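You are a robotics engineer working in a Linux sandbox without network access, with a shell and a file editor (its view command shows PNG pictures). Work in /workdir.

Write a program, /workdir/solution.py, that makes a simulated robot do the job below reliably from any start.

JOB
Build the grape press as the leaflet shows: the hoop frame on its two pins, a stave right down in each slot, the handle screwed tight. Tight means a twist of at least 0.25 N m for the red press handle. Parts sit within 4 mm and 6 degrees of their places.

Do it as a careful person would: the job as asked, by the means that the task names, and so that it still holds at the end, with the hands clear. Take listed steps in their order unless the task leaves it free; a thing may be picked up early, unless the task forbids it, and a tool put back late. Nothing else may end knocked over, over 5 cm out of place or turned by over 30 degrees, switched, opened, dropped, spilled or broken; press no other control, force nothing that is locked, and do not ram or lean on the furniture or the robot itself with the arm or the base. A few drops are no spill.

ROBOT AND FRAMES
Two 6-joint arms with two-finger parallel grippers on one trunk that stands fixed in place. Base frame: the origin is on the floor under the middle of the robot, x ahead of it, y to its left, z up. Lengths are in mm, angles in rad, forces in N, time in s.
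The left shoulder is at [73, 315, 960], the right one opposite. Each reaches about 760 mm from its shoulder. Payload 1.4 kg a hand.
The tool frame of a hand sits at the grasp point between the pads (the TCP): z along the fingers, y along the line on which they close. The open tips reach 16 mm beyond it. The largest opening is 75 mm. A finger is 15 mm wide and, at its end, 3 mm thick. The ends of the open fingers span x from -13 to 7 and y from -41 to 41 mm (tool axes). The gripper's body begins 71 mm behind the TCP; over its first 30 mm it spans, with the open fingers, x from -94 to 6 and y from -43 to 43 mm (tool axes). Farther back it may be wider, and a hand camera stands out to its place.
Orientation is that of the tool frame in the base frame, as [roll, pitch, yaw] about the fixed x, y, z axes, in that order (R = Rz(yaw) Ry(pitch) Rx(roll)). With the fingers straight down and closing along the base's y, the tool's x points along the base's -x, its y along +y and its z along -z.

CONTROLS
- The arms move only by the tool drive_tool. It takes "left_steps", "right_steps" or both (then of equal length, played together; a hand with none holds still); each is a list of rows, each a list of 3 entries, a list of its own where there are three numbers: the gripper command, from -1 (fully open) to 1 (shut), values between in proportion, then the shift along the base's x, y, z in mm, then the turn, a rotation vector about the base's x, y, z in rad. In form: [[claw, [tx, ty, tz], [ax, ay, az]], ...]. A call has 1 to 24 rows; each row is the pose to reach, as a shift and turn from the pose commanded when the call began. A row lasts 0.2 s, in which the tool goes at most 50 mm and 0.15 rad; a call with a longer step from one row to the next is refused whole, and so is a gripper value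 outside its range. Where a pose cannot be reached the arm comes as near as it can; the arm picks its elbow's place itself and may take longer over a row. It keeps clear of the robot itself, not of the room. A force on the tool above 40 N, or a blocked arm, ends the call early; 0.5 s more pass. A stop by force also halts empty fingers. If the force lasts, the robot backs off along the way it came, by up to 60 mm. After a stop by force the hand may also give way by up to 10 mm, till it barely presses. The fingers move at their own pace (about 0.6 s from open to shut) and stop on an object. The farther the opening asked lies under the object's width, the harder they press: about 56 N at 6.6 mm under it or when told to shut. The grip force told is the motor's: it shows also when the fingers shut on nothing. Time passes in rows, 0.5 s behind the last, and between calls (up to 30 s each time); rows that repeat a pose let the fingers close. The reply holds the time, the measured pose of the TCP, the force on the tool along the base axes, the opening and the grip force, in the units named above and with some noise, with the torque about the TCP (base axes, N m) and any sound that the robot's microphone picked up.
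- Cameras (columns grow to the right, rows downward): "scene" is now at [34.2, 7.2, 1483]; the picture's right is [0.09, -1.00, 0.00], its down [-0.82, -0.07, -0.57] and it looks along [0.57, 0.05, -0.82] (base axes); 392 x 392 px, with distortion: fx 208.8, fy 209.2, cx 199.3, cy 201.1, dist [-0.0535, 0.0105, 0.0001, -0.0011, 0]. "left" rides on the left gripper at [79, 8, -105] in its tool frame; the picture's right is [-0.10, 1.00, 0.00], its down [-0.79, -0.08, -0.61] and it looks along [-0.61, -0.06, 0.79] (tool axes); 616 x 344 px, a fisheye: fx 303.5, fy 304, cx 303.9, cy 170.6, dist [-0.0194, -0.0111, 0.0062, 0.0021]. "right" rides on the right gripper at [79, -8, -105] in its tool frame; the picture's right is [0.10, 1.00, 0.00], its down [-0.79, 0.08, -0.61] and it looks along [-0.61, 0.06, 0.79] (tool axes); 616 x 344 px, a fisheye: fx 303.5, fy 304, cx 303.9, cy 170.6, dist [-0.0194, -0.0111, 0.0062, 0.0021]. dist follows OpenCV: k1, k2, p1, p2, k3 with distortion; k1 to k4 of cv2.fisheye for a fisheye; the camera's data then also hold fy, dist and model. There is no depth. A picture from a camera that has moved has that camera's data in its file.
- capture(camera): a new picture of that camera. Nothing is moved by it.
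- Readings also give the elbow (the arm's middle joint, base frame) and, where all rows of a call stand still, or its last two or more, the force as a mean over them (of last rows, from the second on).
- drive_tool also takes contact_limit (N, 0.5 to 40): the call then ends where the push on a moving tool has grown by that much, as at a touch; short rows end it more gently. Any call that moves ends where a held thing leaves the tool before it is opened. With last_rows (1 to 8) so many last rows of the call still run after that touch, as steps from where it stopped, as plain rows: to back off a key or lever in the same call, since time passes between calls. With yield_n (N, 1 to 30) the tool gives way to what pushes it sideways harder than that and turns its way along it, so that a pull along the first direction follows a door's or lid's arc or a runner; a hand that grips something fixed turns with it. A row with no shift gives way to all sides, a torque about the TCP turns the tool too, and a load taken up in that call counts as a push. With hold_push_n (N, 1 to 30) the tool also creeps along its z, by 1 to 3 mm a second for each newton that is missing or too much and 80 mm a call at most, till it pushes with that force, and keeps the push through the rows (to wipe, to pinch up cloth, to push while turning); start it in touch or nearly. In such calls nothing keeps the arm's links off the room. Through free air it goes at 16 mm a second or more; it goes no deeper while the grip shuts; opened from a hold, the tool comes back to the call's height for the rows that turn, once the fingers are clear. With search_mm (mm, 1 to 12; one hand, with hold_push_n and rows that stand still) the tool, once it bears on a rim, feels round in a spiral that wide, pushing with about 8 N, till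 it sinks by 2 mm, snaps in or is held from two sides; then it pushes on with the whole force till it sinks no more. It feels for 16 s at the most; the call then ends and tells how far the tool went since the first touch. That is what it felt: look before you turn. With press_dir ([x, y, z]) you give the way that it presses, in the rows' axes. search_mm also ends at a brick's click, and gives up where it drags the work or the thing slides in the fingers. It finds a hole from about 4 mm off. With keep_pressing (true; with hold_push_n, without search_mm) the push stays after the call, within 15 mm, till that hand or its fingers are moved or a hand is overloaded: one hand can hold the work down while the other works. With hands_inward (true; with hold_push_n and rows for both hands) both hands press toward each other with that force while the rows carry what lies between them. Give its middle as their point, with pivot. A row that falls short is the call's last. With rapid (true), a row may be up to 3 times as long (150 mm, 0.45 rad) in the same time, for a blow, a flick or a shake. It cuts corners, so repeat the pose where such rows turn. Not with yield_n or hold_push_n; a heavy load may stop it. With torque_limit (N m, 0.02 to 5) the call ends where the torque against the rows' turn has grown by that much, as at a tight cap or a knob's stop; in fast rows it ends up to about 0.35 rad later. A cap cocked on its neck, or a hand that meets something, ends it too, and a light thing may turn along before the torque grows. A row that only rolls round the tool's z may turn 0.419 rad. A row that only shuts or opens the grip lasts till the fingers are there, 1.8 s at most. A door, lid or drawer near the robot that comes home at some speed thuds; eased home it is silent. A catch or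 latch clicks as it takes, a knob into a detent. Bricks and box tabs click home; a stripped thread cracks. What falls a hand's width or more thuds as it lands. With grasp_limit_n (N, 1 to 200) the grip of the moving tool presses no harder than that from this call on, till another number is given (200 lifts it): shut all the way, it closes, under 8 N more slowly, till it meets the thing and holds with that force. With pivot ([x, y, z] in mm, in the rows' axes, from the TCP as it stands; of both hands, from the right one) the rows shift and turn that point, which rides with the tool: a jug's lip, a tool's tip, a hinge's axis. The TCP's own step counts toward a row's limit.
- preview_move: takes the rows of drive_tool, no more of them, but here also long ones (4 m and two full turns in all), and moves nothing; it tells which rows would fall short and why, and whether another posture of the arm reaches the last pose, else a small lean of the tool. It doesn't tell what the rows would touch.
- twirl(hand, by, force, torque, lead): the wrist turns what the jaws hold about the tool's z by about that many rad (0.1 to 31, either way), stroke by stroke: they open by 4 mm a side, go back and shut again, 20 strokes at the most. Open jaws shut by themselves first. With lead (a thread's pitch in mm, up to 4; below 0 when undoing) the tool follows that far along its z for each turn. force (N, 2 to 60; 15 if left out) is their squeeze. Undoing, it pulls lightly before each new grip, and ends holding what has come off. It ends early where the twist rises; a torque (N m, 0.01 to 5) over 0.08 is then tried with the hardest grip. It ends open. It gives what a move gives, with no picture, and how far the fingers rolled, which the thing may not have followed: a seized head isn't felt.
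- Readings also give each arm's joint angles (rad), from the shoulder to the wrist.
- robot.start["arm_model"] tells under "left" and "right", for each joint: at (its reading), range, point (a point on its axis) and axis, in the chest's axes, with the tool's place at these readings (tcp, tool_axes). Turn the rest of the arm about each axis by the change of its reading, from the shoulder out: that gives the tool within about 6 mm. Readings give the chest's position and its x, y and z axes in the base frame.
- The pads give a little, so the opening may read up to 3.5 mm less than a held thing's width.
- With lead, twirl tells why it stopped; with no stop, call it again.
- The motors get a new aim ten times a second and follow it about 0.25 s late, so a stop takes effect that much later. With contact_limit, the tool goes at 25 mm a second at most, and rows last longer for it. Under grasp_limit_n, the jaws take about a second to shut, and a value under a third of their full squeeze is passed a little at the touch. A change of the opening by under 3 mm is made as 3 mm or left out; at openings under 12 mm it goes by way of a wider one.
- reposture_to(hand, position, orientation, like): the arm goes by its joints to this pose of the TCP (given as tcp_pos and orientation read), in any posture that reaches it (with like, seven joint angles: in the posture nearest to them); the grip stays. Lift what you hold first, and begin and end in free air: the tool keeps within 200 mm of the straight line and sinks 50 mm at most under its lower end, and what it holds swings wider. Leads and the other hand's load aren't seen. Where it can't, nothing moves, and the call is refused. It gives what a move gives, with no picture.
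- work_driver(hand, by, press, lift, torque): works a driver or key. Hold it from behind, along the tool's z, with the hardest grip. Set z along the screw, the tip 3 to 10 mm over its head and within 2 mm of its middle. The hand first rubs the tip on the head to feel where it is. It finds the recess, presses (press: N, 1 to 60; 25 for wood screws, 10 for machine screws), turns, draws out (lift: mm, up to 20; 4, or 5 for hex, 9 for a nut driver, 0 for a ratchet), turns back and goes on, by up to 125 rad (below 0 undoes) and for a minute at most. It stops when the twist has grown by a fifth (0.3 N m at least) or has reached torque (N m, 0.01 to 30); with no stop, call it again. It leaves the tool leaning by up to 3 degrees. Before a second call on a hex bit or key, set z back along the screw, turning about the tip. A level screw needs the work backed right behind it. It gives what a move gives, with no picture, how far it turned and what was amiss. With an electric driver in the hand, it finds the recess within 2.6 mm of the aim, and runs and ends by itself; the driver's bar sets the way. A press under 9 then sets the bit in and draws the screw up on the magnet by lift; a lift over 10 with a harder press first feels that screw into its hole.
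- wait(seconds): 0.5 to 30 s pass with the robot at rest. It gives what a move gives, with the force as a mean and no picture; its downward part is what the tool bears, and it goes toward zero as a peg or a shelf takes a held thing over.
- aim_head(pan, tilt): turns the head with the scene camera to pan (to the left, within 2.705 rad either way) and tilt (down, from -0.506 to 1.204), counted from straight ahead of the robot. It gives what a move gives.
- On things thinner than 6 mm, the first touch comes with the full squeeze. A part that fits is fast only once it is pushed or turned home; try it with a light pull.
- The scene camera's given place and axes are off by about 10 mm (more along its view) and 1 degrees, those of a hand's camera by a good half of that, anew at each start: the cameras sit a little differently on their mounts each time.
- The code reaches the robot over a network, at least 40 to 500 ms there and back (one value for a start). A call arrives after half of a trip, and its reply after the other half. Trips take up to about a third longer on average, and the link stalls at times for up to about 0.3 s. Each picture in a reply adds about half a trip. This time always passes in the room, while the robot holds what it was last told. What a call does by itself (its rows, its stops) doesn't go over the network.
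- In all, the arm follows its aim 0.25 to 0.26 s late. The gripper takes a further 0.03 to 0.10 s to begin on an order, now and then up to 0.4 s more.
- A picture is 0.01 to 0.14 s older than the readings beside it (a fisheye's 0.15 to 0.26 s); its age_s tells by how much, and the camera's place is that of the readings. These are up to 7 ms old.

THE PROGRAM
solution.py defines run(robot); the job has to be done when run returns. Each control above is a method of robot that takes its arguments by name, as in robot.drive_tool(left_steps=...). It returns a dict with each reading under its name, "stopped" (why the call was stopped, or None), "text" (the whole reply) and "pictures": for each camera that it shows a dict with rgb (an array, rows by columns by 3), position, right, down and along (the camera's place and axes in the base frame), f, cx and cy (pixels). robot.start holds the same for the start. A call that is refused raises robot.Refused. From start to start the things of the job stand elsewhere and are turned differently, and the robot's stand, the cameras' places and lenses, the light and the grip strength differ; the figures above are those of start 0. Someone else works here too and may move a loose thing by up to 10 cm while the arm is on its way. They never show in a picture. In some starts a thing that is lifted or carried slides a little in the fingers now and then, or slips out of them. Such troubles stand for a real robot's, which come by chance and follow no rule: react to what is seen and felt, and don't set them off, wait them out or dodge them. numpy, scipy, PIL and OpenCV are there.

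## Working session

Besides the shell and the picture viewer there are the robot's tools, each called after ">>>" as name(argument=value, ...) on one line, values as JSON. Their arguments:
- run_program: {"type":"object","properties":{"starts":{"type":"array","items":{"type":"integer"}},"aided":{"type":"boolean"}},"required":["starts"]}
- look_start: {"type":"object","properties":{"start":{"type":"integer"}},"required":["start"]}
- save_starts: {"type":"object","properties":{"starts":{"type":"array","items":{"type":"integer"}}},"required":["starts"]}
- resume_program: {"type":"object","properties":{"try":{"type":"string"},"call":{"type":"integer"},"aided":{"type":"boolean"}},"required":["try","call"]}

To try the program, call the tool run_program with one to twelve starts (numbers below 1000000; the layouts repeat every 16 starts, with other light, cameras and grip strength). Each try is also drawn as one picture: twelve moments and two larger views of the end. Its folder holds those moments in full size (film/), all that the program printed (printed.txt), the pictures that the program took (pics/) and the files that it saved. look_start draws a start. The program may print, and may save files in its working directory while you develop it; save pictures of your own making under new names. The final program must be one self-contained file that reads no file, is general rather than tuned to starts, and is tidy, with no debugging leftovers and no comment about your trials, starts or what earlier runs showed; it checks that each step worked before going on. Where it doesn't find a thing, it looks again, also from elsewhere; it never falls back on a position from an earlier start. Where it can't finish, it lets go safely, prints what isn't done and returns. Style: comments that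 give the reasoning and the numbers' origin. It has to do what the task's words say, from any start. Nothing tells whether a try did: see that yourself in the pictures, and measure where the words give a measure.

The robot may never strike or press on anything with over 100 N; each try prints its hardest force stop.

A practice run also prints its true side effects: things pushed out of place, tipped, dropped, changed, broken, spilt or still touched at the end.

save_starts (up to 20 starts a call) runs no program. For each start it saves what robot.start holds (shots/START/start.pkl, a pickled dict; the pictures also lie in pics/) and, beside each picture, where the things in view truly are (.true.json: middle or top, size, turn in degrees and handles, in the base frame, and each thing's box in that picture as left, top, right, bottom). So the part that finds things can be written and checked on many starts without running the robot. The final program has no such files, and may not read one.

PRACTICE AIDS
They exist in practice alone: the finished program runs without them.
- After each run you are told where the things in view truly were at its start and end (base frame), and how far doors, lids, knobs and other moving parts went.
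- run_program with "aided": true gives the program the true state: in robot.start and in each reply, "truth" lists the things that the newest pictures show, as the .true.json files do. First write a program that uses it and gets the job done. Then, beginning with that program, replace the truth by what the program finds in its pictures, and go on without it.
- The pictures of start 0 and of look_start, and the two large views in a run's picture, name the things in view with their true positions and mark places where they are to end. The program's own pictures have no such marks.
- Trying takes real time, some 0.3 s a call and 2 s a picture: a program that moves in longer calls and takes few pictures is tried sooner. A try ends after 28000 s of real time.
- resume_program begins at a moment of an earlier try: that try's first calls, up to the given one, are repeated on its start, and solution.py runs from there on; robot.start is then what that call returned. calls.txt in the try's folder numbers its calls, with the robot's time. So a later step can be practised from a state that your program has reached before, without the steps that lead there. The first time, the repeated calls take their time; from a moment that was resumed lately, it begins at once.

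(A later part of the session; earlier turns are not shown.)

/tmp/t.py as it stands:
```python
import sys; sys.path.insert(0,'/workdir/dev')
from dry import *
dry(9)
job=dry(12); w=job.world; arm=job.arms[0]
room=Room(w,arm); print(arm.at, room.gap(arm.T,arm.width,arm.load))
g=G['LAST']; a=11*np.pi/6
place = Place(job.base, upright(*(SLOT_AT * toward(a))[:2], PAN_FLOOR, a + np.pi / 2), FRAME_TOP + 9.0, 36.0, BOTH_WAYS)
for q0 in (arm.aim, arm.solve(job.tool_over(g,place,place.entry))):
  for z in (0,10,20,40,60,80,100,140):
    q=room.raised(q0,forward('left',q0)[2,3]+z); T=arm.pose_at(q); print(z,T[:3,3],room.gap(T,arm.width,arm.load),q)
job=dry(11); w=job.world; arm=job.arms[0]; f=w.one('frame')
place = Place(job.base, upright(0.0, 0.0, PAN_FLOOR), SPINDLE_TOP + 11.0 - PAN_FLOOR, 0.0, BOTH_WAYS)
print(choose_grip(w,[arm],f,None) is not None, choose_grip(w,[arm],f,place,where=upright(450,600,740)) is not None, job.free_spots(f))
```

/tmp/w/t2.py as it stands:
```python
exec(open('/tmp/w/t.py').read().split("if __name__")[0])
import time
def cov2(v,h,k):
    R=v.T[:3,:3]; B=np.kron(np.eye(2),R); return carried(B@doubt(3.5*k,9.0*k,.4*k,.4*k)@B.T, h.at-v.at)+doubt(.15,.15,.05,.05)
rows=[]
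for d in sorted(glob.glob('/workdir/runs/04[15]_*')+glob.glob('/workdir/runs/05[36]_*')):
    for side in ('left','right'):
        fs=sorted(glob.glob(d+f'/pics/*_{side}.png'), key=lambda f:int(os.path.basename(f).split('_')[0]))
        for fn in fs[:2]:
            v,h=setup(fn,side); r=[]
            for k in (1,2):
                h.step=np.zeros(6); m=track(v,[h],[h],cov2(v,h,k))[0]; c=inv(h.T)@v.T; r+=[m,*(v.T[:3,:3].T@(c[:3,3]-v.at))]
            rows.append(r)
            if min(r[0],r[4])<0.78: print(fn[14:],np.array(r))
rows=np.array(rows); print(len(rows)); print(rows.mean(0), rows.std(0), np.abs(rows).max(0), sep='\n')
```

```bash
cd /workdir; cat src/h_job.py; cat src/f_plan.py
```

```text
# ----------------------------------------------------------------------------------------------
# The job
# ----------------------------------------------------------------------------------------------

BLOCKS = [(86.0, 0.0), (104.0, np.pi / 2), (122.0, 0.0)]  # heights and yaws: each part lies on the one before, the blocks crosswise
HANDLE_Z = 162.0  # the top of the collar
# Where a fingertip presses on a part that isn't down: how far from its middle, and how high.
PRESS_AT = {'strainer': (24.0, 3.4), 'board': (28.0, 15.4), 'block': (20.0, 18.0), 'collar': (13.0, 22.0), 'frame': (74.0, FRAME_TOP)}
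# The job allows 4 mm and 6 degrees. Parts are put right from the first of these figures on, and refused beyond the second.
HIGH, ASKEW = (3.0, 4.0), (0.055, 0.075)
CRANK = np.array([-2.0, 0.0, 2.0])  # the spot of the shut fingers that bears on the handle's rod; nearer the tips they ride over it
CRANK_AT = 42.0  # from the spindle: between the hub and the ball


def misfit(part, place):
    """By how much a part stands higher than its place, leans, and is turned."""
    off = inv(place.local) @ part.local
    return off[2, 3], np.linalg.norm(off[:2, 2]), wrap(bearing(off[:3, 0]), np.pi)


class Job(Mover):

    @property
    def base(self):
        return self.world.one('base')

    def survey(self):
        """Finds all parts with the head's camera, and sets each arm's camera right against them."""
        world = self.world
        for arm in self.arms:
            self.park(arm)
        world.discover(world.survey_view())
        for base, arm in itertools.product(world.all('base'), self.arms):
            self.back = base.at @ toward(world.ahead) + 20.0
            for _ in self.inspect(arm, base.at + 40.0 * UP, (380.0, 450.0, 520.0)):
                view, seen = world.look(arm, base)
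                if base in seen:
                    world.discover(view)
                    break
        self.search()
        self.back = self.base.at @ toward(world.ahead) + 20.0
        self.top = np.concatenate([hull(world.table(surely=True))] + [body.footprint() for body in world.standing()])

    def best_shift(self):
        """Where to slide the base, and the small parts that lie in that way.

        The arm that takes the staves must reach all slots, which it does well up to 500 mm from the spindle and
        hardly at 560. The other parts can be handed over if their arm is too far, but that takes time."""
        world, base = self.world, self.base
        shifts = np.r_[np.zeros((1, 3)), np.mgrid[-240.0:240.0:12.0, -240.0:240.0:12.0, 0:1].reshape(3, -1).T]
        spots, far = base.at + shifts, np.linalg.norm(shifts, axis=1)
        stave_arm = self.nearest_arm(world.one('rack').at)
        parts_arm = self.nearest_arm(np.mean([body.at for body in world.standing() if body.kind in SMALL], 0))
        cost = (2.0 * (np.maximum(stave_arm.distance(spots) - 485.0, 0.0) / 50.0) ** 2 + 1.2 * ramp(parts_arm.distance(spots), 505.0, 600.0)
                + 0.2 * (far > 0.0) + 0.002 * far)
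        cost[(depth_in(self.top, spots) < PAN_RADIUS) & (far > 0.0)] = np.inf  # its feet stand under the rim
        hits = in_the_way(world, base, shifts, 20.0)
        best = np.argmin(cost + sum(np.where(hit, 0.25 if other.kind in SMALL else np.inf, 0.0) for other, hit in hits.items()))
        return shifts[best], [other for other, hit in hits.items() if hit[best]]

    def bring_base(self):
        base = self.base
        for _ in range(10):
            shift, blockers = self.best_shift()
            # A pull is good to about 15 mm, so a short one pays only at the end of the reach.
            if np.linalg.norm(shift) < (25.0 if self.nearest_arm(base.at).distance(base.at) < 525.0 else 10.0):
                return
            if blockers:
                swept = hull([base.footprint() + along * shift[:2] + 16.0 * toward(a)[:2] for along in (0, 1) for a in yaws(90, 360)])
                if not (any(self.set_aside(part, None, [swept]) for part in blockers) or any(map(self.drag, blockers))):
                    raise Setback(f'there is no room for the {blockers[0].kind} that is in the way of the base')
            elif not self.pull(base, base.at + shift):
                raise Setback('the base cannot be pulled nearer')

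    def loose(self, kind):
        return [part for part in self.world.all(kind) if part.parent is not self.base]

    def set_upright(self, kind):
        """Gets the parts of the kind that have fallen over on their feet again."""
        for _ in range(6):
            fallen = [part for part in self.loose(kind) if part.kind != kind]
            if not fallen:
                return
            (self.stand_up if kind == 'stave' else self.tip_over)(fallen[0])
        raise Setback(f'the {kind} does not stay upright')

    def install(self, kind, place, order):
        """Brings a part of the kind to the place, unless one is there, and sees to it that it sits right."""
        if self.placed(kind, place) is None:
            if not self.loose(kind):
                raise Setback(f'no {kind} is to be found')
            self.set_upright(kind)
            for body in [self.base] + self.loose(kind):
                if body in self.world.unturned:
                    self.see(self.nearest_arm(body.at), body)
            self.put(self.fetch(sorted(self.loose(kind), key=order), place), place)
        self.put_right(self.placed(kind, place), place)

    def put_right(self, part, place):
        """Presses down or puts in anew a part that doesn't sit right."""
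        if part not in self.world.sure:
            self.expect(part, place, wrap(part.yaw - bearing(pose_of(place)[:3, 0])))
            self.see(self.nearest_arm(part.at), part, hanging=place.entry - 10.0)
        for tries in range(6):
            high, tilt, _ = misfit(part, place)
            if high < HIGH[tries > 0] and tilt < (0.035 if part.kind == 'frame' else 0.07):  # the wide frame leans least
                return
            if tries % 3 < 2:
                self.press_down(part, place)
            elif (grip := self.take(part, place)) is not None:
                self.put(grip, place)
        raise Setback(f'the {part.kind} does not sit right')

    def press_down(self, part, place):
        def options():
            inward = [bearing(arm.axis - part.at) for arm in self.arms]
            if part.kind == 'stave':
                points = [apply(part.T, [0.0, 0.0, STAVE_LENGTH])]
            else:
                points = [apply(part.T, PRESS_AT[part.kind][0] * toward(angle) + PRESS_AT[part.kind][1] * UP) for angle in yaws(180, 360)]
            return [(tilt, tips_at(point, angle + np.pi + swing, tilt), np.zeros(3))
                    for point in points for angle in inward for swing in (0.0, -0.6, 0.6) for tilt in TILTS[:9]]

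        touched = self.touch(part, options, 0.0, ignore=[part])
        if touched is None:
            raise Setback(f'the {part.kind} stands too high and is out of reach')
        arm = touched[0]
        for force in (3.0, 6.0):
            arm.follow([arm.solve(arm.T)] * 3, wrench_of(-force * UP, arm.T[:3, :3] @ TIPS))
        arm.follow([arm.solve(arm.T)] * 2)
        arm.slide(45.0 * UP)
        self.expect(part, place, wrap(part.yaw - bearing(pose_of(place)[:3, 0])))
        self.see(arm, part, hanging=place.entry - 10.0)

    def square(self, place):
        """Turns the block that is in the place about the spindle, by its end. The closing fingers alone take out 0.06 rad."""
        block, holds = self.placed('block', place), [Hold(0.0, x, 0.0, 10.0, 34.0, 45.0) for x in (-30.0, -35.0, -24.0, 29.0)]
        off = misfit(block, place)[2]
        rest = off - np.clip(off, -0.06, 0.06)
        touched = self.touch(self.base, lambda: [(0.5 * tilt, spun(pose_of(place), turn + rest) @ tool_on(hold, tilt), np.zeros(3))
                                                 for hold in holds for turn in BOTH_WAYS for tilt in TILTS[:-2]], holds[0].opening)
        if touched is None:
            return
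        arm = touched[0]
        arm.open_to(holds[0].width - 2.0)
        with contextlib.suppress(Setback):  # at the end of the reach, what has been gained is kept
            if rest:
                arm.swing(self.base.at, -rest)
        arm.open_to(holds[0].opening)
        for carried_along in self.world.all('block'):
            if carried_along.parent is self.base and carried_along.at[2] > block.at[2]:
                self.world.put(carried_along, spun(carried_along.T, -off), self.base, doubt(0.6, 0.5, 0.3, 5.0))
        self.expect(block, place)
        arm.rise(SPINDLE_TOP - 15.0 - place.local[2, 3])

    def on_spindle(self, kind, z, yaw=0.0):
        entry = SPINDLE_TOP + 10.0 - z
        return Place(self.base, upright(0.0, 0.0, z, yaw), entry, min(66.0, entry - 30.0), ALIKE[kind])

    def stack(self, kind, z, yaw=0.0):
        # The part nearest to the base is most in the way.
        self.install(kind, self.on_spindle(kind, z, yaw), lambda part: np.linalg.norm(part.at - self.base.at))

    def turn_of(self, place):
        """Looks by how much the block in the place has been turned out of it."""
        block, arm = self.placed('block', place), self.nearest_arm(self.base.at)
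        self.world.put(block, spun(pose_of(place), misfit(block, place)[2]), self.base, doubt(0.6, 0.5, 0.3, 5.0))
        try:
            self.see(arm, block)
        except Setback:
            self.world.unturned.add(block)
            self.see(arm, block)
        return misfit(block, place)[2]

    def line_up(self, count):
        """Sees that so many blocks lie in line. Fingers pass close by them, and whatever turns one may turn the others."""
        places = [self.on_spindle('block', z, yaw) for z, yaw in BLOCKS[:count]]
        suspect = bool(self.loose('stave'))
        for tries in range(8):
            offs = [0.0] + [self.turn_of(place) for place in places[:0:-1]][::-1]  # from the top down, for each hides the next
            # Walled in by the staves, the lowest shows only when well out of line. It is then sought only if the middle one has turned.
            suspect = suspect or abs(offs[1]) > ASKEW[1]
            if suspect:
                with contextlib.suppress(Setback):
                    offs[0] = self.turn_of(places[0])
            # The top block has the narrower limit, since the handle may yet turn it by 2 degrees.
            k = next((k for k, off in enumerate(offs) if abs(off) > ASKEW[tries > 0 or k < 2]), None)
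            if k is None:
                return
            if (k, count) == (0, 3) and abs(offs[2] - offs[0]) > ASKEW[1]:  # the fingers get down only past a top block that is in line with it
                self.square(places[2]._replace(local=spun(places[2].local, offs[0])))
            else:
                self.square(places[k])
        raise Setback('the blocks do not stay in line')

    def set_block(self, k):
        self.stack('block', *BLOCKS[k])
        self.line_up(k + 1)

    def seat_frame(self):
        self.world.unturned.add(self.base)  # the pins leave little room for an error in its yaw
        self.install('frame', Place(self.base, upright(0.0, 0.0, PAN_FLOOR), SPINDLE_TOP + 11.0 - PAN_FLOOR, 0.0, BOTH_WAYS, 5.5), id)

    def set_stave(self, slot):
        # The staves nearest to the base are kept for last: only they may be within reach of both arms.
        self.install('stave', slots(self.base)[slot], lambda part: -np.linalg.norm(part.at - self.base.at))

    def start_handle(self):
        """Sets the handle on the spindle's tip and turns it on, pressing lightly, as far as the wrist goes."""
        place = Place(self.base, upright(0.0, 0.0, HANDLE_Z), SPINDLE_TOP + 10.0 - HANDLE_Z, 10.0, ANY_WAY)
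        if self.placed('handle', place) is not None:
            return
        self.set_upright('handle')
        grip = self.fetch([self.world.one('handle')], place)
        arm, room = grip.arm, Room(self.world, grip.arm)

        def cost(turn):
            poses = [self.tool_over(grip._replace(place_turn=turn), place, lift) for lift in (8.0, place.entry)]
            return awkwardness(arm, poses) if room.gap(poses[0], grip.hold.opening) > 3.0 else np.inf

        limit = cost(grip.place_turn) + 0.7
        last, first = (list(itertools.takewhile(lambda turn: cost(turn) <= limit, grip.place_turn + way * yaws(5, 65)))[-1] for way in (-1, 1))
        self.enter(grip._replace(place_turn=first), place, 20.0)  # it comes to rest on the thread after 16 mm
        on = shifted(arm.pose_at(arm.aim), -arm.shortfall()[2] * UP)
        about = upright(*self.base.at)
        with contextlib.suppress(Setback):  # once on the thread, it must not be lifted again
            arm.follow([arm.aim] + [arm.solve(spun(about, -turn) @ inv(about) @ on) for turn in np.arange(0.0, first - last, 0.075)], wrench_of(-3.0 * UP))
            arm.follow([arm.aim])
        here = upright(0.0, 0.0, arm.load.at[2] - TABLE_Z, arm.load.yaw - self.base.yaw)
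        self.let_go(grip._replace(place_turn=0.0), place._replace(local=here, entry=0.0))

    def crank_pose(self, arm, angle, z, tilt):
        R = tool_axes(bearing(self.base.at - arm.axis), tilt)
        return pose(R, self.base.at + CRANK_AT * toward(angle) + (z + HANDLE_ARM_Z) * UP - R @ CRANK)

    def crank_angle(self, arm):
        return bearing(apply(arm.T, CRANK) - self.base.at)

    def engage(self):
        """Lowers shut fingers midway between the rods, behind the one that runs away from the arm or to its left.
        Returns the arm, the fingers' angle about the spindle and their tilt."""
        handle, arm = self.world.one('handle'), self.nearest_arm(self.base.at)
        if handle in self.world.unturned:
            self.see(arm, handle)
        z, heading, room = handle.local[2, 3], bearing(self.base.at - arm.axis), Room(self.world, arm, ignore=[handle, *self.arms])
        # At about 40 degrees the hand's body passes over the hub, and its camera over the staves.
        for tilt in np.radians([40, 35, 45, 30, 50, 25]):
            circle = [self.crank_pose(arm, angle, HANDLE_Z, tilt) for angle in yaws(30, 360)]
            if awkwardness(arm, circle) < 1.0 and min(room.gap(T, 0.0) for T in circle) > 3.0:
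                break
        else:
            raise Setback('the fingers cannot go round the spindle')
        angle = heading + 0.2 + (handle.yaw - heading - 0.2) % np.pi + np.pi / 2
        self.travel(arm, self.crank_pose(arm, angle, z + 45.0, tilt), 0.0)
        if arm.slide(-45.0 * UP, insist=2.0)[2] < -5.0:
            arm.slide(45.0 * UP)
            self.world.unturned.add(handle)
            raise Setback('the fingers came down on the handle')
        return arm, angle, tilt

    def engaged(self, arm, z):
        """Whether the fingers are still on the circle on which they bear on a rod of the handle at the height z."""
        spot = apply(arm.T, CRANK) - self.base.at
        return abs(np.hypot(*spot[:2]) - CRANK_AT) < 10.0 and spot[2] - z - HANDLE_ARM_Z < 7.5
< truncated lines 267-291 >
... 0.0) * UP) for f in forces]))
            angle = angles[-1]
            stalled = wrap(self.crank_angle(arm) - angle) > 0.45  # running free, they lag by 0.15 at most
            if stalled or eighth % 8 == 0:
                self.follow_handle(arm, z)
            if stalled:
                break
            if eighth % 8 == 0:
                self.world.look(arm, handle)
                z = handle.local[2, 3]
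        self.disengage(arm, tilt)
        if not stalled or abs(handle.local[2, 3] - HANDLE_Z) > 2.5:
            raise Setback('the handle has not come down on the collar')

    def tighten(self):
        """Pushes the rod with 12 N at 42 mm: twice the twist that is asked for, and too little to slide the base."""
        handle = self.world.one('handle')
        arm, angle, tilt = self.engage()
        angles = angle - np.linspace(0.0, np.pi / 2 - 0.35, 9)
        arm.follow([arm.solve(self.crank_pose(arm, a, HANDLE_Z, tilt)) for a in angles])
        angle = angles[-1]
        forces, before = [3.0, 6.0, 8.0, 10.0, 11.0, 12.0, 12.0, 12.0], np.nan
        while forces and self.engaged(arm, HANDLE_Z):
            force = forces.pop(0)
            arm.follow([arm.solve(self.crank_pose(arm, angle, HANDLE_Z, tilt))] * 2, wrench_of(force * toward(angle - 0.35 - np.pi / 2)))
            before, angle = angle, self.crank_angle(arm)
        held = self.engaged(arm, HANDLE_Z) and abs(wrap(angle - before)) < 0.08
        self.follow_handle(arm, HANDLE_Z)
        self.disengage(arm, tilt)
        if not held or abs(handle.local[2, 3] - HANDLE_Z) > 2.5:
            raise Setback('the handle did not stand up to the push')

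    def screw_tight(self):
        self.run_down()
        self.tighten()

    def steps(self):
        return ([('survey', self.survey, ()), ('base', self.bring_base, ()),
                 ('strainer', self.stack, ('strainer', 34.0)), ('board', self.stack, ('board', 56.0))]
                + [(f'block {k + 1}', self.set_block, (k,)) for k in range(3)]
                + [('frame', self.seat_frame, ()), ('blocks in line', self.line_up, (3,))]
                + [(f'stave {k + 1}', self.set_stave, (k,)) for k in range(12)]
                + [('blocks in line', self.line_up, (3,)), ('collar', self.stack, ('collar', 140.0)), ('handle', self.start_handle, ()),
                   ('handle tight', self.screw_tight, ())])

    def withdraw(self):
        for arm in self.arms:
            if arm not in self.parked:
                self.free_hand(arm)
        for arm in self.arms:
            self.park(arm)

    def recover(self):
        """Frees the hands, and finds anew what is not where it was."""
        world, world.wanted = self.world, LOOSE
        self.withdraw()
        view, seen = world.look(None)
        world.sure -= {body for body in world.standing() if body not in seen}
        world.discover(view)
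        self.search()
        self.seek_staves(pockets(world.one('rack')))
        self.seek_staves(slots(self.base))
        if not self.loose('stave'):  # one that has fallen on the table is best seen and reached when the rack is empty
            world.wanted = LOOSE + ('stave',) * len(POCKETS)
            world.discover(view)
            self.search()

    def attempt(self, name, step, arguments):
        """Does a step, with a fresh start after each setback. Returns whether it is done."""
        for tries, lean in enumerate(LEANS):
            self.world.lean = lean
            try:
                if tries and self.top is not None:
                    self.recover()
                step(*arguments)
                return True
            except Setback as setback:
                print(f'{name}: {setback}')
        return False


def run(robot):
    job = Job(robot)
    steps = job.steps()
    left = [name for name, _, _ in itertools.dropwhile(lambda step: job.attempt(*step), steps)]
    try:
        job.withdraw()
    except Setback as setback:
        print(f'withdrawing: {setback}')
    print('Not done: ' + ', '.join(left) if left else 'The press is built.')


# ----------------------------------------------------------------------------------------------
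# Choosing a grip
# ----------------------------------------------------------------------------------------------

# A way to hold a part: the fingers' heading and the pinched spot in the part's frame, the height of the
# fingertips' lowest corner, the part's width there, the opening with which to come and go, and what speaks against it.
Hold = namedtuple('Hold', 'heading x y tips width opening cost', defaults=[0.0])


def frame_hold(angle, way):
    """By the side of the upper hoop at this angle, the fingers heading that way along it (degrees). If it can be helped,
    that is a side without a post, and the inner finger doesn't lean over an end of the top block."""
    post = 3.4 * (angle % 90 == 0)
    cost = 3.0 if (angle, way) in ((30, 90), (150, -90)) else post
    return Hold(np.radians(angle + way), *((SLOT_AT + post / 2) * toward(np.radians(angle))[:2]), 63.0, 16.0 + post, 28.0 + post, cost)


HOLDS = {'strainer': [Hold(0.0, 0.0, 0.0, 7.0, 31.6, 50.0)],
         'board': [Hold(0.0, 0.0, 0.0, 18.5, 40.0, 58.0)],
         'block': [Hold(0.0, x, 0.0, 5.0, 34.0, 48.0, 0.01 * abs(x)) for x in (0.0, -24.0)],
         'collar': [Hold(0.0, 0.0, 0.0, 8.0, 36.8, 56.0)],
         'handle': [Hold(heading, 0.0, 0.0, 7.0, 31.0, 47.0) for heading in (0.0, -0.45, 0.45)],
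         'stave': [Hold(0.0, 0.0, 0.0, 98.0, STAVE_THICKNESS, 20.0), Hold(np.pi / 2, 0.0, 0.0, 98.0, STAVE_WIDTH, 35.0)],
         'frame': [frame_hold(angle, way) for angle in range(0, 180, 30) for way in (-90, 90)],
         'lying stave': [Hold(heading, x, 0.0, 2.5, STAVE_WIDTH, 40.0, 0.01 * (40.0 - x)) for heading in (0.0, np.pi) for x in (40.0, 20.0, 0.0)],
         'upturned collar': [Hold(heading, 0.0, 0.0, 11.0, 40.0, 56.0) for heading in (0.0, np.pi)],  # both by the wide rim
         'lying collar': [Hold(heading, -10.0, 0.0, 11.0, 40.0, 56.0) for heading in (0.0, np.pi)],
         'upturned handle': [Hold(heading, 0.0, 0.0, 16.5, 31.0, 47.0) for heading in (0.0, np.pi)],  # both by the foot, closing along the rods
         'lying handle': [Hold(heading, x, 0.0, 11.0, 31.0, 47.0) for heading, x in ((0.0, -14.0), (np.pi, -11.5))]}
# The base is only slid, by a side of its spout or by its wall.
WALLS = ([Hold(np.pi / 2, side * SPOUT_SIDE, -126.0, PAN_FLOOR + 3.0, 3.0, 18.0) for side in (-1, 1)]
         + [Hold(angle + way * np.pi / 2, *((PAN_RADIUS - 2.0) * toward(angle)[:2]), PAN_FLOOR + 3.0, 4.0, 20.0)
            for angle in np.radians(np.arange(-70, 251, 10)) for way in (-1, 1)])
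ANY_WAY, BOTH_WAYS = yaws(12, 360), yaws(180, 360)
ALIKE = {'strainer': ANY_WAY, 'board': ANY_WAY, 'collar': ANY_WAY,  # the turns that leave a part looking the same
         'block': BOTH_WAYS, 'handle': BOTH_WAYS, 'stave': BOTH_WAYS, 'frame': BOTH_WAYS,
         'lying stave': BOTH_WAYS, 'upturned collar': ANY_WAY, 'lying collar': (0.0,), 'upturned handle': BOTH_WAYS, 'lying handle': (0.0,)}
# For dragging a part: the radius and the height of its flat top, and those of its hub.
PLATES = {'strainer': (56.0, 3.4), 'board': (56.0, 15.4)}
HUBS = {'strainer': (15.8, 22.0), 'board': (20.0, 30.0), 'collar': (15.6, 22.0), 'handle': (HANDLE_HUB, 25.7)}
TILTS = np.radians([0, 10, 18, 25, 31, 37, 42, 47, 52, 57, 62, 67])
# Leaning fingers reach farther, but their camera sees less of what is under them. A little lean is best; after
# two setbacks in a row others are preferred, so that a grip that fails isn't repeated for ever.
LEANS = (0.2, 0.2, -0.2, 0.5, 0.0, 0.35, 0.2, 0.6)

# A part's place: its pose on a parent (None for the table); the height over it at which the part is still in
# free air; the greatest height from which it may be let go; the turns that are equally right; by how much the
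# fingers may open there; and the pose within it of a part that is to be tipped over.
Place = namedtuple('Place', 'parent local entry slack turns play tipped', defaults=[OPEN, np.eye(4)])
Grip = namedtuple('Grip', 'arm hold G turn place_turn')  # G is the tool's pose in the part's frame


def pose_of(place):
    return place.local if place.parent is None else place.parent.T @ place.local


def pockets(rack):
    return [Place(rack, pocket, 34.0, 0.0, BOTH_WAYS) for pocket in POCKETS]


def slots(base):
    return [Place(base, upright(*(SLOT_AT * toward(angle))[:2], PAN_FLOOR, angle + np.pi / 2), FRAME_TOP + 9.0, 36.0, BOTH_WAYS)
            for angle in yaws(30, 360)]


def tool_on(hold, tilt, sideways=0.0):
    R = rot_z(hold.heading) @ rot_x(sideways) @ tool_axes(0.0, tilt)
    lowest = TIPS * [-1.0 if tilt < 0.0 else 1.0, 1.0, 1.0]
    return pose(R, [hold.x, hold.y, hold.tips - (R @ (lowest - PINCH))[2]] - R @ PINCH)


def tips_at(point, heading, tilt, roll=0.0):
    R = tool_axes(heading, tilt) @ rot_z(roll)
    return pose(R, point - R @ (TIPS * [np.cos(roll), 1.0, 1.0]))


def awkwardness(arm, poses):
    """How badly the worst of the poses suits the arm; infinite if one is out of reach."""
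    worst = 0.0
    for T in poses:
        if leeway(joints_for(arm.side, T)) < -0.25:
            return np.inf
        q = arm.solve(T, 2)
        if leeway(q) < 0.02:
            return np.inf
        worst = max(worst, 1.2 * ramp(leeway(q), 0.4, 0.0) ** 2 + 0.25 * q[4] ** 2 + 0.08 * q[5] ** 2)
    return worst


def best_turn(room, T, turns, G, lifts, opening):
    """Of the equivalent turns, the one at which the hand does best at all the lifts over the pose: (cost, turn)."""
    options = []
    for turn in turns:
        poses = [shifted(spun(T, turn) @ G, lift * UP) for lift in lifts]
        options.append((awkwardness(room.arm, poses), turn, poses))
    best = (np.inf, 0.0)
    for cost, turn, poses in sorted(options, key=lambda option: option[0]):
        if cost < best[0]:
            gap = min(room.gap(T, opening) for T in poses)
            if gap > 1.0:
                best = min(best, (cost + 0.8 * ramp(gap, 6.0, 1.0), turn))
    return best


def choose_grip(world, arms, part, place, where=None):
    """The best Grip for taking the part (at where, if not where it is) and for putting it in its place; or None.
    Without a place, taking it is enough."""
    best, least = None, np.inf
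    rise = [STAVE_LENGTH + 5.0] * (part.kind == 'stave')  # a stave must go straight up till it is over the others
    # The two flattest tilts serve only for far staves, and to lay a far frame nearer.
    flat = rise or (part.kind == 'frame' and (place is None or place.parent is None))
    back = () if rise else TILTS[1:3] if part.kind == part.name else TILTS[1:7]  # a fallen part takes a wide swing
    tilts = (*(TILTS if flat else TILTS[:-2]), *np.negative(back))
    for arm in arms:
        room = Room(world, arm, ignore=[part, *world.arms])  # the other arm will have made way
        for tilt, hold in itertools.product(tilts, HOLDS[part.kind]):
            # A finger widens toward its heading. Held steeply, it must be set back so as not to reach past its side of the hoop.
            steep = ramp(tilt, 0.35, 0.0) * (part.kind == 'frame')
            G, cost = shifted(tool_on(hold, tilt), -9.0 * steep * toward(hold.heading)), 1.5 * (tilt - world.lean) ** 2 + hold.cost + steep
            turn = place_turn = 0.0
            if cost < least:
                more, turn = best_turn(room, part.T if where is None else where, ALIKE[part.kind], G, (0.0, 25.0, 55.0, *rise), hold.opening)
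                cost += more
            if cost < least and place is not None:
                lifts = (place.slack, (place.slack + place.entry) / 2, place.entry, *rise)
                more, place_turn = best_turn(room, pose_of(place), place.turns, place.tipped @ G, lifts, hold.opening)
                cost += more
            if cost < least:
                best, least = Grip(arm, hold, G, turn, place_turn), cost
    return best


def choose_touch(world, options, width, ignore=()):
    """The best way to put the fingertips on something. Each option is a cost, the tool's pose at the touch, and
    the shift that it is to make from there. Returns the arm, the pose and the shift; or None."""
    best, least = None, np.inf
    for arm in world.arms:
        room = Room(world, arm, ignore=[*ignore, *world.arms])
        for cost, T, shift in sorted(options, key=lambda option: option[0]):
            poses = [T, shifted(T, 20.0 * UP), shifted(T, 45.0 * UP), shifted(T, shift / 2), shifted(T, shift)]
            cost += awkwardness(arm, poses) if cost < least else 0.0
            if cost < least:
                gap = min(room.gap(P, width) for P in poses[:3])
                if gap > 1.5 and cost + 0.8 * ramp(gap, 6.0, 1.5) < least:
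                    best, least = (arm, T, shift), cost + 0.8 * ramp(gap, 6.0, 1.5)
    return best


def drag_poses(part, outward, shift):
    """Poses of shut fingers, with their costs, from which they can draw a part along by the shift.

    Up to a tilt of 42 degrees their pads meet its top and hold there. Beyond that they slide, and must reach
    over an edge instead; with the hand rolled on its side they reach the farthest."""
    heading, spots, hooks = bearing(-shift), [], []
    if part.kind == 'block':
        # Drawn by one end, a block also swings into line with the arm.
        spots = [(0.04 * abs(y), apply(part.T, [x, y, 18.0])) for x in (-38.0, 38.0) for y in (-9.0, 0.0, 9.0)]
        across = abs(np.sin(heading - part.yaw))
        hooks = [apply(part.T, [x, 0.0, 12.0]) + (17.0 / across + 11.0) * toward(heading) for x in (-28.0, 28.0) if across > 0.87]
    else:
        hooks = [part.at + (HUBS[part.kind][0] + 11.0) * toward(heading) + (HUBS[part.kind][1] - 6.0) * UP]
    if part.kind in PLATES:
        radius, z = PLATES[part.kind]
        spots = [(cost, part.at - (radius - inset) * toward(outward) + z * UP) for cost, inset in ((0.0, 18.0), (0.3, 12.0), (0.7, 8.0))]
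    return ([(cost + 0.5 * tilt - 0.01 * (point - part.at) @ unit(shift), tips_at(point, outward + swing, tilt))
             for cost, point in spots for swing in (0.0, -0.35, 0.35) for tilt in TILTS[3:7]]
            + [(0.8 + tilt + abs(swing) - 0.01 * (point - part.at) @ toward(outward + np.pi), tips_at(point, heading + swing, tilt, roll))
               for point in hooks for swing in (0.0, -0.25, 0.25) for tilt in TILTS[4:] for roll in (0.0, -np.pi / 2, np.pi / 2)])


def in_the_way(world, body, shifts, margin=12.0):
    """For each other thing on the table, whether the body would come within the margin of it when slid by each of the shifts."""
    hits = {}
    for other in world.standing():
        if other is not body:
            touching = other.footprint()[:, None] - body.footprint()  # the shifts at which the two overlap
            gaps = -depth_in(touching, np.linspace(0.0, 1.0, 9)[:, None, None] * shifts)
            hits[other] = gaps.min(0) < min(margin, gaps[0, 0] - 0.5)
    return hits
```

```bash
cd /workdir; cat /tmp/t2.py; cat dev/off.py; tail -30 runs/072_start221/log.txt
```

```text
exec(open('/workdir/dev/off.py').read())
import time
job,_=load('runs/064_start221/fail.pkl'); w=job.world
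b=[b for b in w.bodies if b.kind=='lying stave'][0]
for f in sorted(glob.glob('/workdir/runs/064_start221/pics/*_left.json'))[-7:-1]:
    v=view_at(job,f); t=time.time()
    for o in (w.one('rack'),job.base): w.measure(v,w.group(o))
    print(w.measure(v,[b]),round(b.match,2),end=' ')
    print(w.locate(v,b,b.at,130.), b.at.round(1), round(np.degrees(b.yaw)), round(np.degrees(np.arcsin(b.T[2,0]))), round(b.match,2), b.seen, round(time.time()-t,1))
w.lean=0.2
g=choose_grip(w,job.arms,b,None); print(g and (g.hold, g.turn, (spun(b.T,g.turn)@g.G).round(2)))
tipped=inv(SHAPES['stave'].resting(FELLED))
for p in job.free_pockets([job.arms[0]]):
    g=choose_grip(w,job.arms,b,p._replace(tipped=tipped)); print(g and g.hold)
# offline: from off import *; job,k = load('runs/018_start7/ck08.pkl')
import os, sys, glob, pickle
os.chdir('/tmp')
_src = ''.join(open(f).read() for f in sorted(glob.glob('/workdir/src/*.py'))) + open('/workdir/dev/hooks.py').read()
exec(compile(_src, 'solution.py', 'exec'), globals())
print = _print
class Fake:
    start = {}; Refused = Exception
def load(fn):
    DEV['robot'] = Spy(Fake())
    with open('/workdir/' + fn, 'rb') as f: job, k, _, _ = Unpick(f).load()
    for a in job.arms: a.hand.shape = hand_shape(round(a.width * 2) / 2)
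    return job, k
import json
def pic_of(f):
    d = json.load(open(f)); d['rgb'] = cv2.imread(f[:-4] + 'png')[:, :, ::-1]; return d
def view_at(job, f, mounts={}):
    """sets the arm to the picture's reading and returns the view"""
    w = job.world; name = f.split('_')[-1][:-5]; v = View(pic_of(f), w.teal.get(name))
    if name != 'scene':
        a = [a for a in job.arms if a.side == name][0]; s = 1 if name == 'left' else -1
        R = np.c_[[-0.10 * s, 1, 0], [-0.79, -0.08 * s, -0.61], [-0.61, -0.06 * s, 0.79]]; u, _, vt = np.linalg.svd(R)
        a.q = joints_for(name, v.given @ inv(mounts.get(name, pose(u @ vt, [79, 8 * s, -105])))); a.local = a.pose_at(a.q)
    v.place(w.eyes[name].T, w.eyes[name]); return v
1148.8 c550 grip lying stave left hold [ 0.  40.   0.   2.5 26.  40.   0. ] tilt 0 turns 0 0 0.1s
1148.8 c550 grip lying stave left hold [ 0.  40.   0.   2.5 26.  40.   0. ] tilt 0 turns 0 0 0.1s
1148.8 c550 PRINT stave 12: no grip gets a lying stave to its place
1148.8 c551 look 151 scene rack:0.95/378(0.0,0.0) base:0.70/2347(0.0,0.0) handl:0.85/150(0.0,0.0) lyin:0.82/164(0.2,0.4) coll:0.77/91(0.0,0.0)
1148.8 c551 grip lying stave left hold [ 0.  40.   0.   2.5 26.  40.   0. ] tilt 18 turns 0 0 0.1s
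1148.8 c551 grip lying stave left hold [ 0.  40.   0.   2.5 26.  40.   0. ] tilt 18 turns 0 0 0.1s
1148.8 c551 PRINT stave 12: no grip gets a lying stave to its place
1148.8 c552 look 152 scene rack:0.95/378(0.0,0.0) base:0.70/2347(0.0,0.0) handl:0.85/150(0.0,0.0) lyin:0.87/164(0.1,0.4) coll:0.76/91(0.0,0.0)
1148.8 c552 grip lying stave left hold [ 0.  40.   0.   2.5 26.  40.   0. ] tilt 0 turns 0 0 0.0s
1148.8 c552 grip lying stave left hold [ 0.  40.   0.   2.5 26.  40.   0. ] tilt 0 turns 0 0 0.0s
1148.8 c552 PRINT stave 12: no grip gets a lying stave to its place
1148.8 c553 look 153 scene rack:0.95/378(0.0,0.0) base:0.70/2347(0.0,0.0) handl:0.85/150(0.0,0.0) lyin:0.85/164(0.1,0.3) coll:0.74/91(0.0,0.0)
1148.8 c553 grip lying stave left hold [ 0.  40.   0.   2.5 26.  40.   0. ] tilt 18 turns 0 0 0.1s
1148.8 c553 grip lying stave left hold [ 0.  40.   0.   2.5 26.  40.   0. ] tilt 18 turns 0 0 0.1s
1148.8 c553 PRINT stave 12: no grip gets a lying stave to its place
1148.8 c554 look 154 scene rack:0.94/378(0.0,0.0) base:0.70/2347(0.0,0.0) handl:0.84/150(0.0,0.0) lyin:0.85/164(0.1,0.3) coll:0.76/91(0.0,0.0)
1148.8 c554 grip lying stave left hold [ 0.  40.   0.   2.5 26.  40.   0. ] tilt 10 turns 0 0 0.1s
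1148.8 c554 grip lying stave left hold [ 0.  40.   0.   2.5 26.  40.   0. ] tilt 10 turns 0 0 0.1s
1148.8 c554 PRINT stave 12: no grip gets a lying stave to its place
1148.8 c555 look 155 scene rack:0.94/378(0.0,0.0) base:0.70/2347(0.0,0.0) handl:0.83/150(0.0,0.0) lyin:0.87/164(0.1,0.3) coll:0.76/91(0.0,0.0)
1148.8 c555 grip lying stave left hold [ 0.  40.   0.   2.5 26.  40.   0. ] tilt 18 turns 0 0 0.1s
1148.8 c555 grip lying stave left hold [ 0.  40.   0.   2.5 26.  40.   0. ] tilt 18 turns 0 0 0.1s
1148.8 c555 PRINT stave 12: no grip gets a lying stave to its place
1148.8 c555 Traceback (most recent call last):
  File "solution.py", line 2750, in dev_run
    if not job.attempt(name, step, arguments): job.withdraw(); raise RuntimeError('gave up ' + name)
                                                               ^^^^^^^^^^^^^^^^^^^^^^^^^^^^^^^^^^^^^
RuntimeError: gave up stave 12

1148.8 c555 ===== FAIL
```

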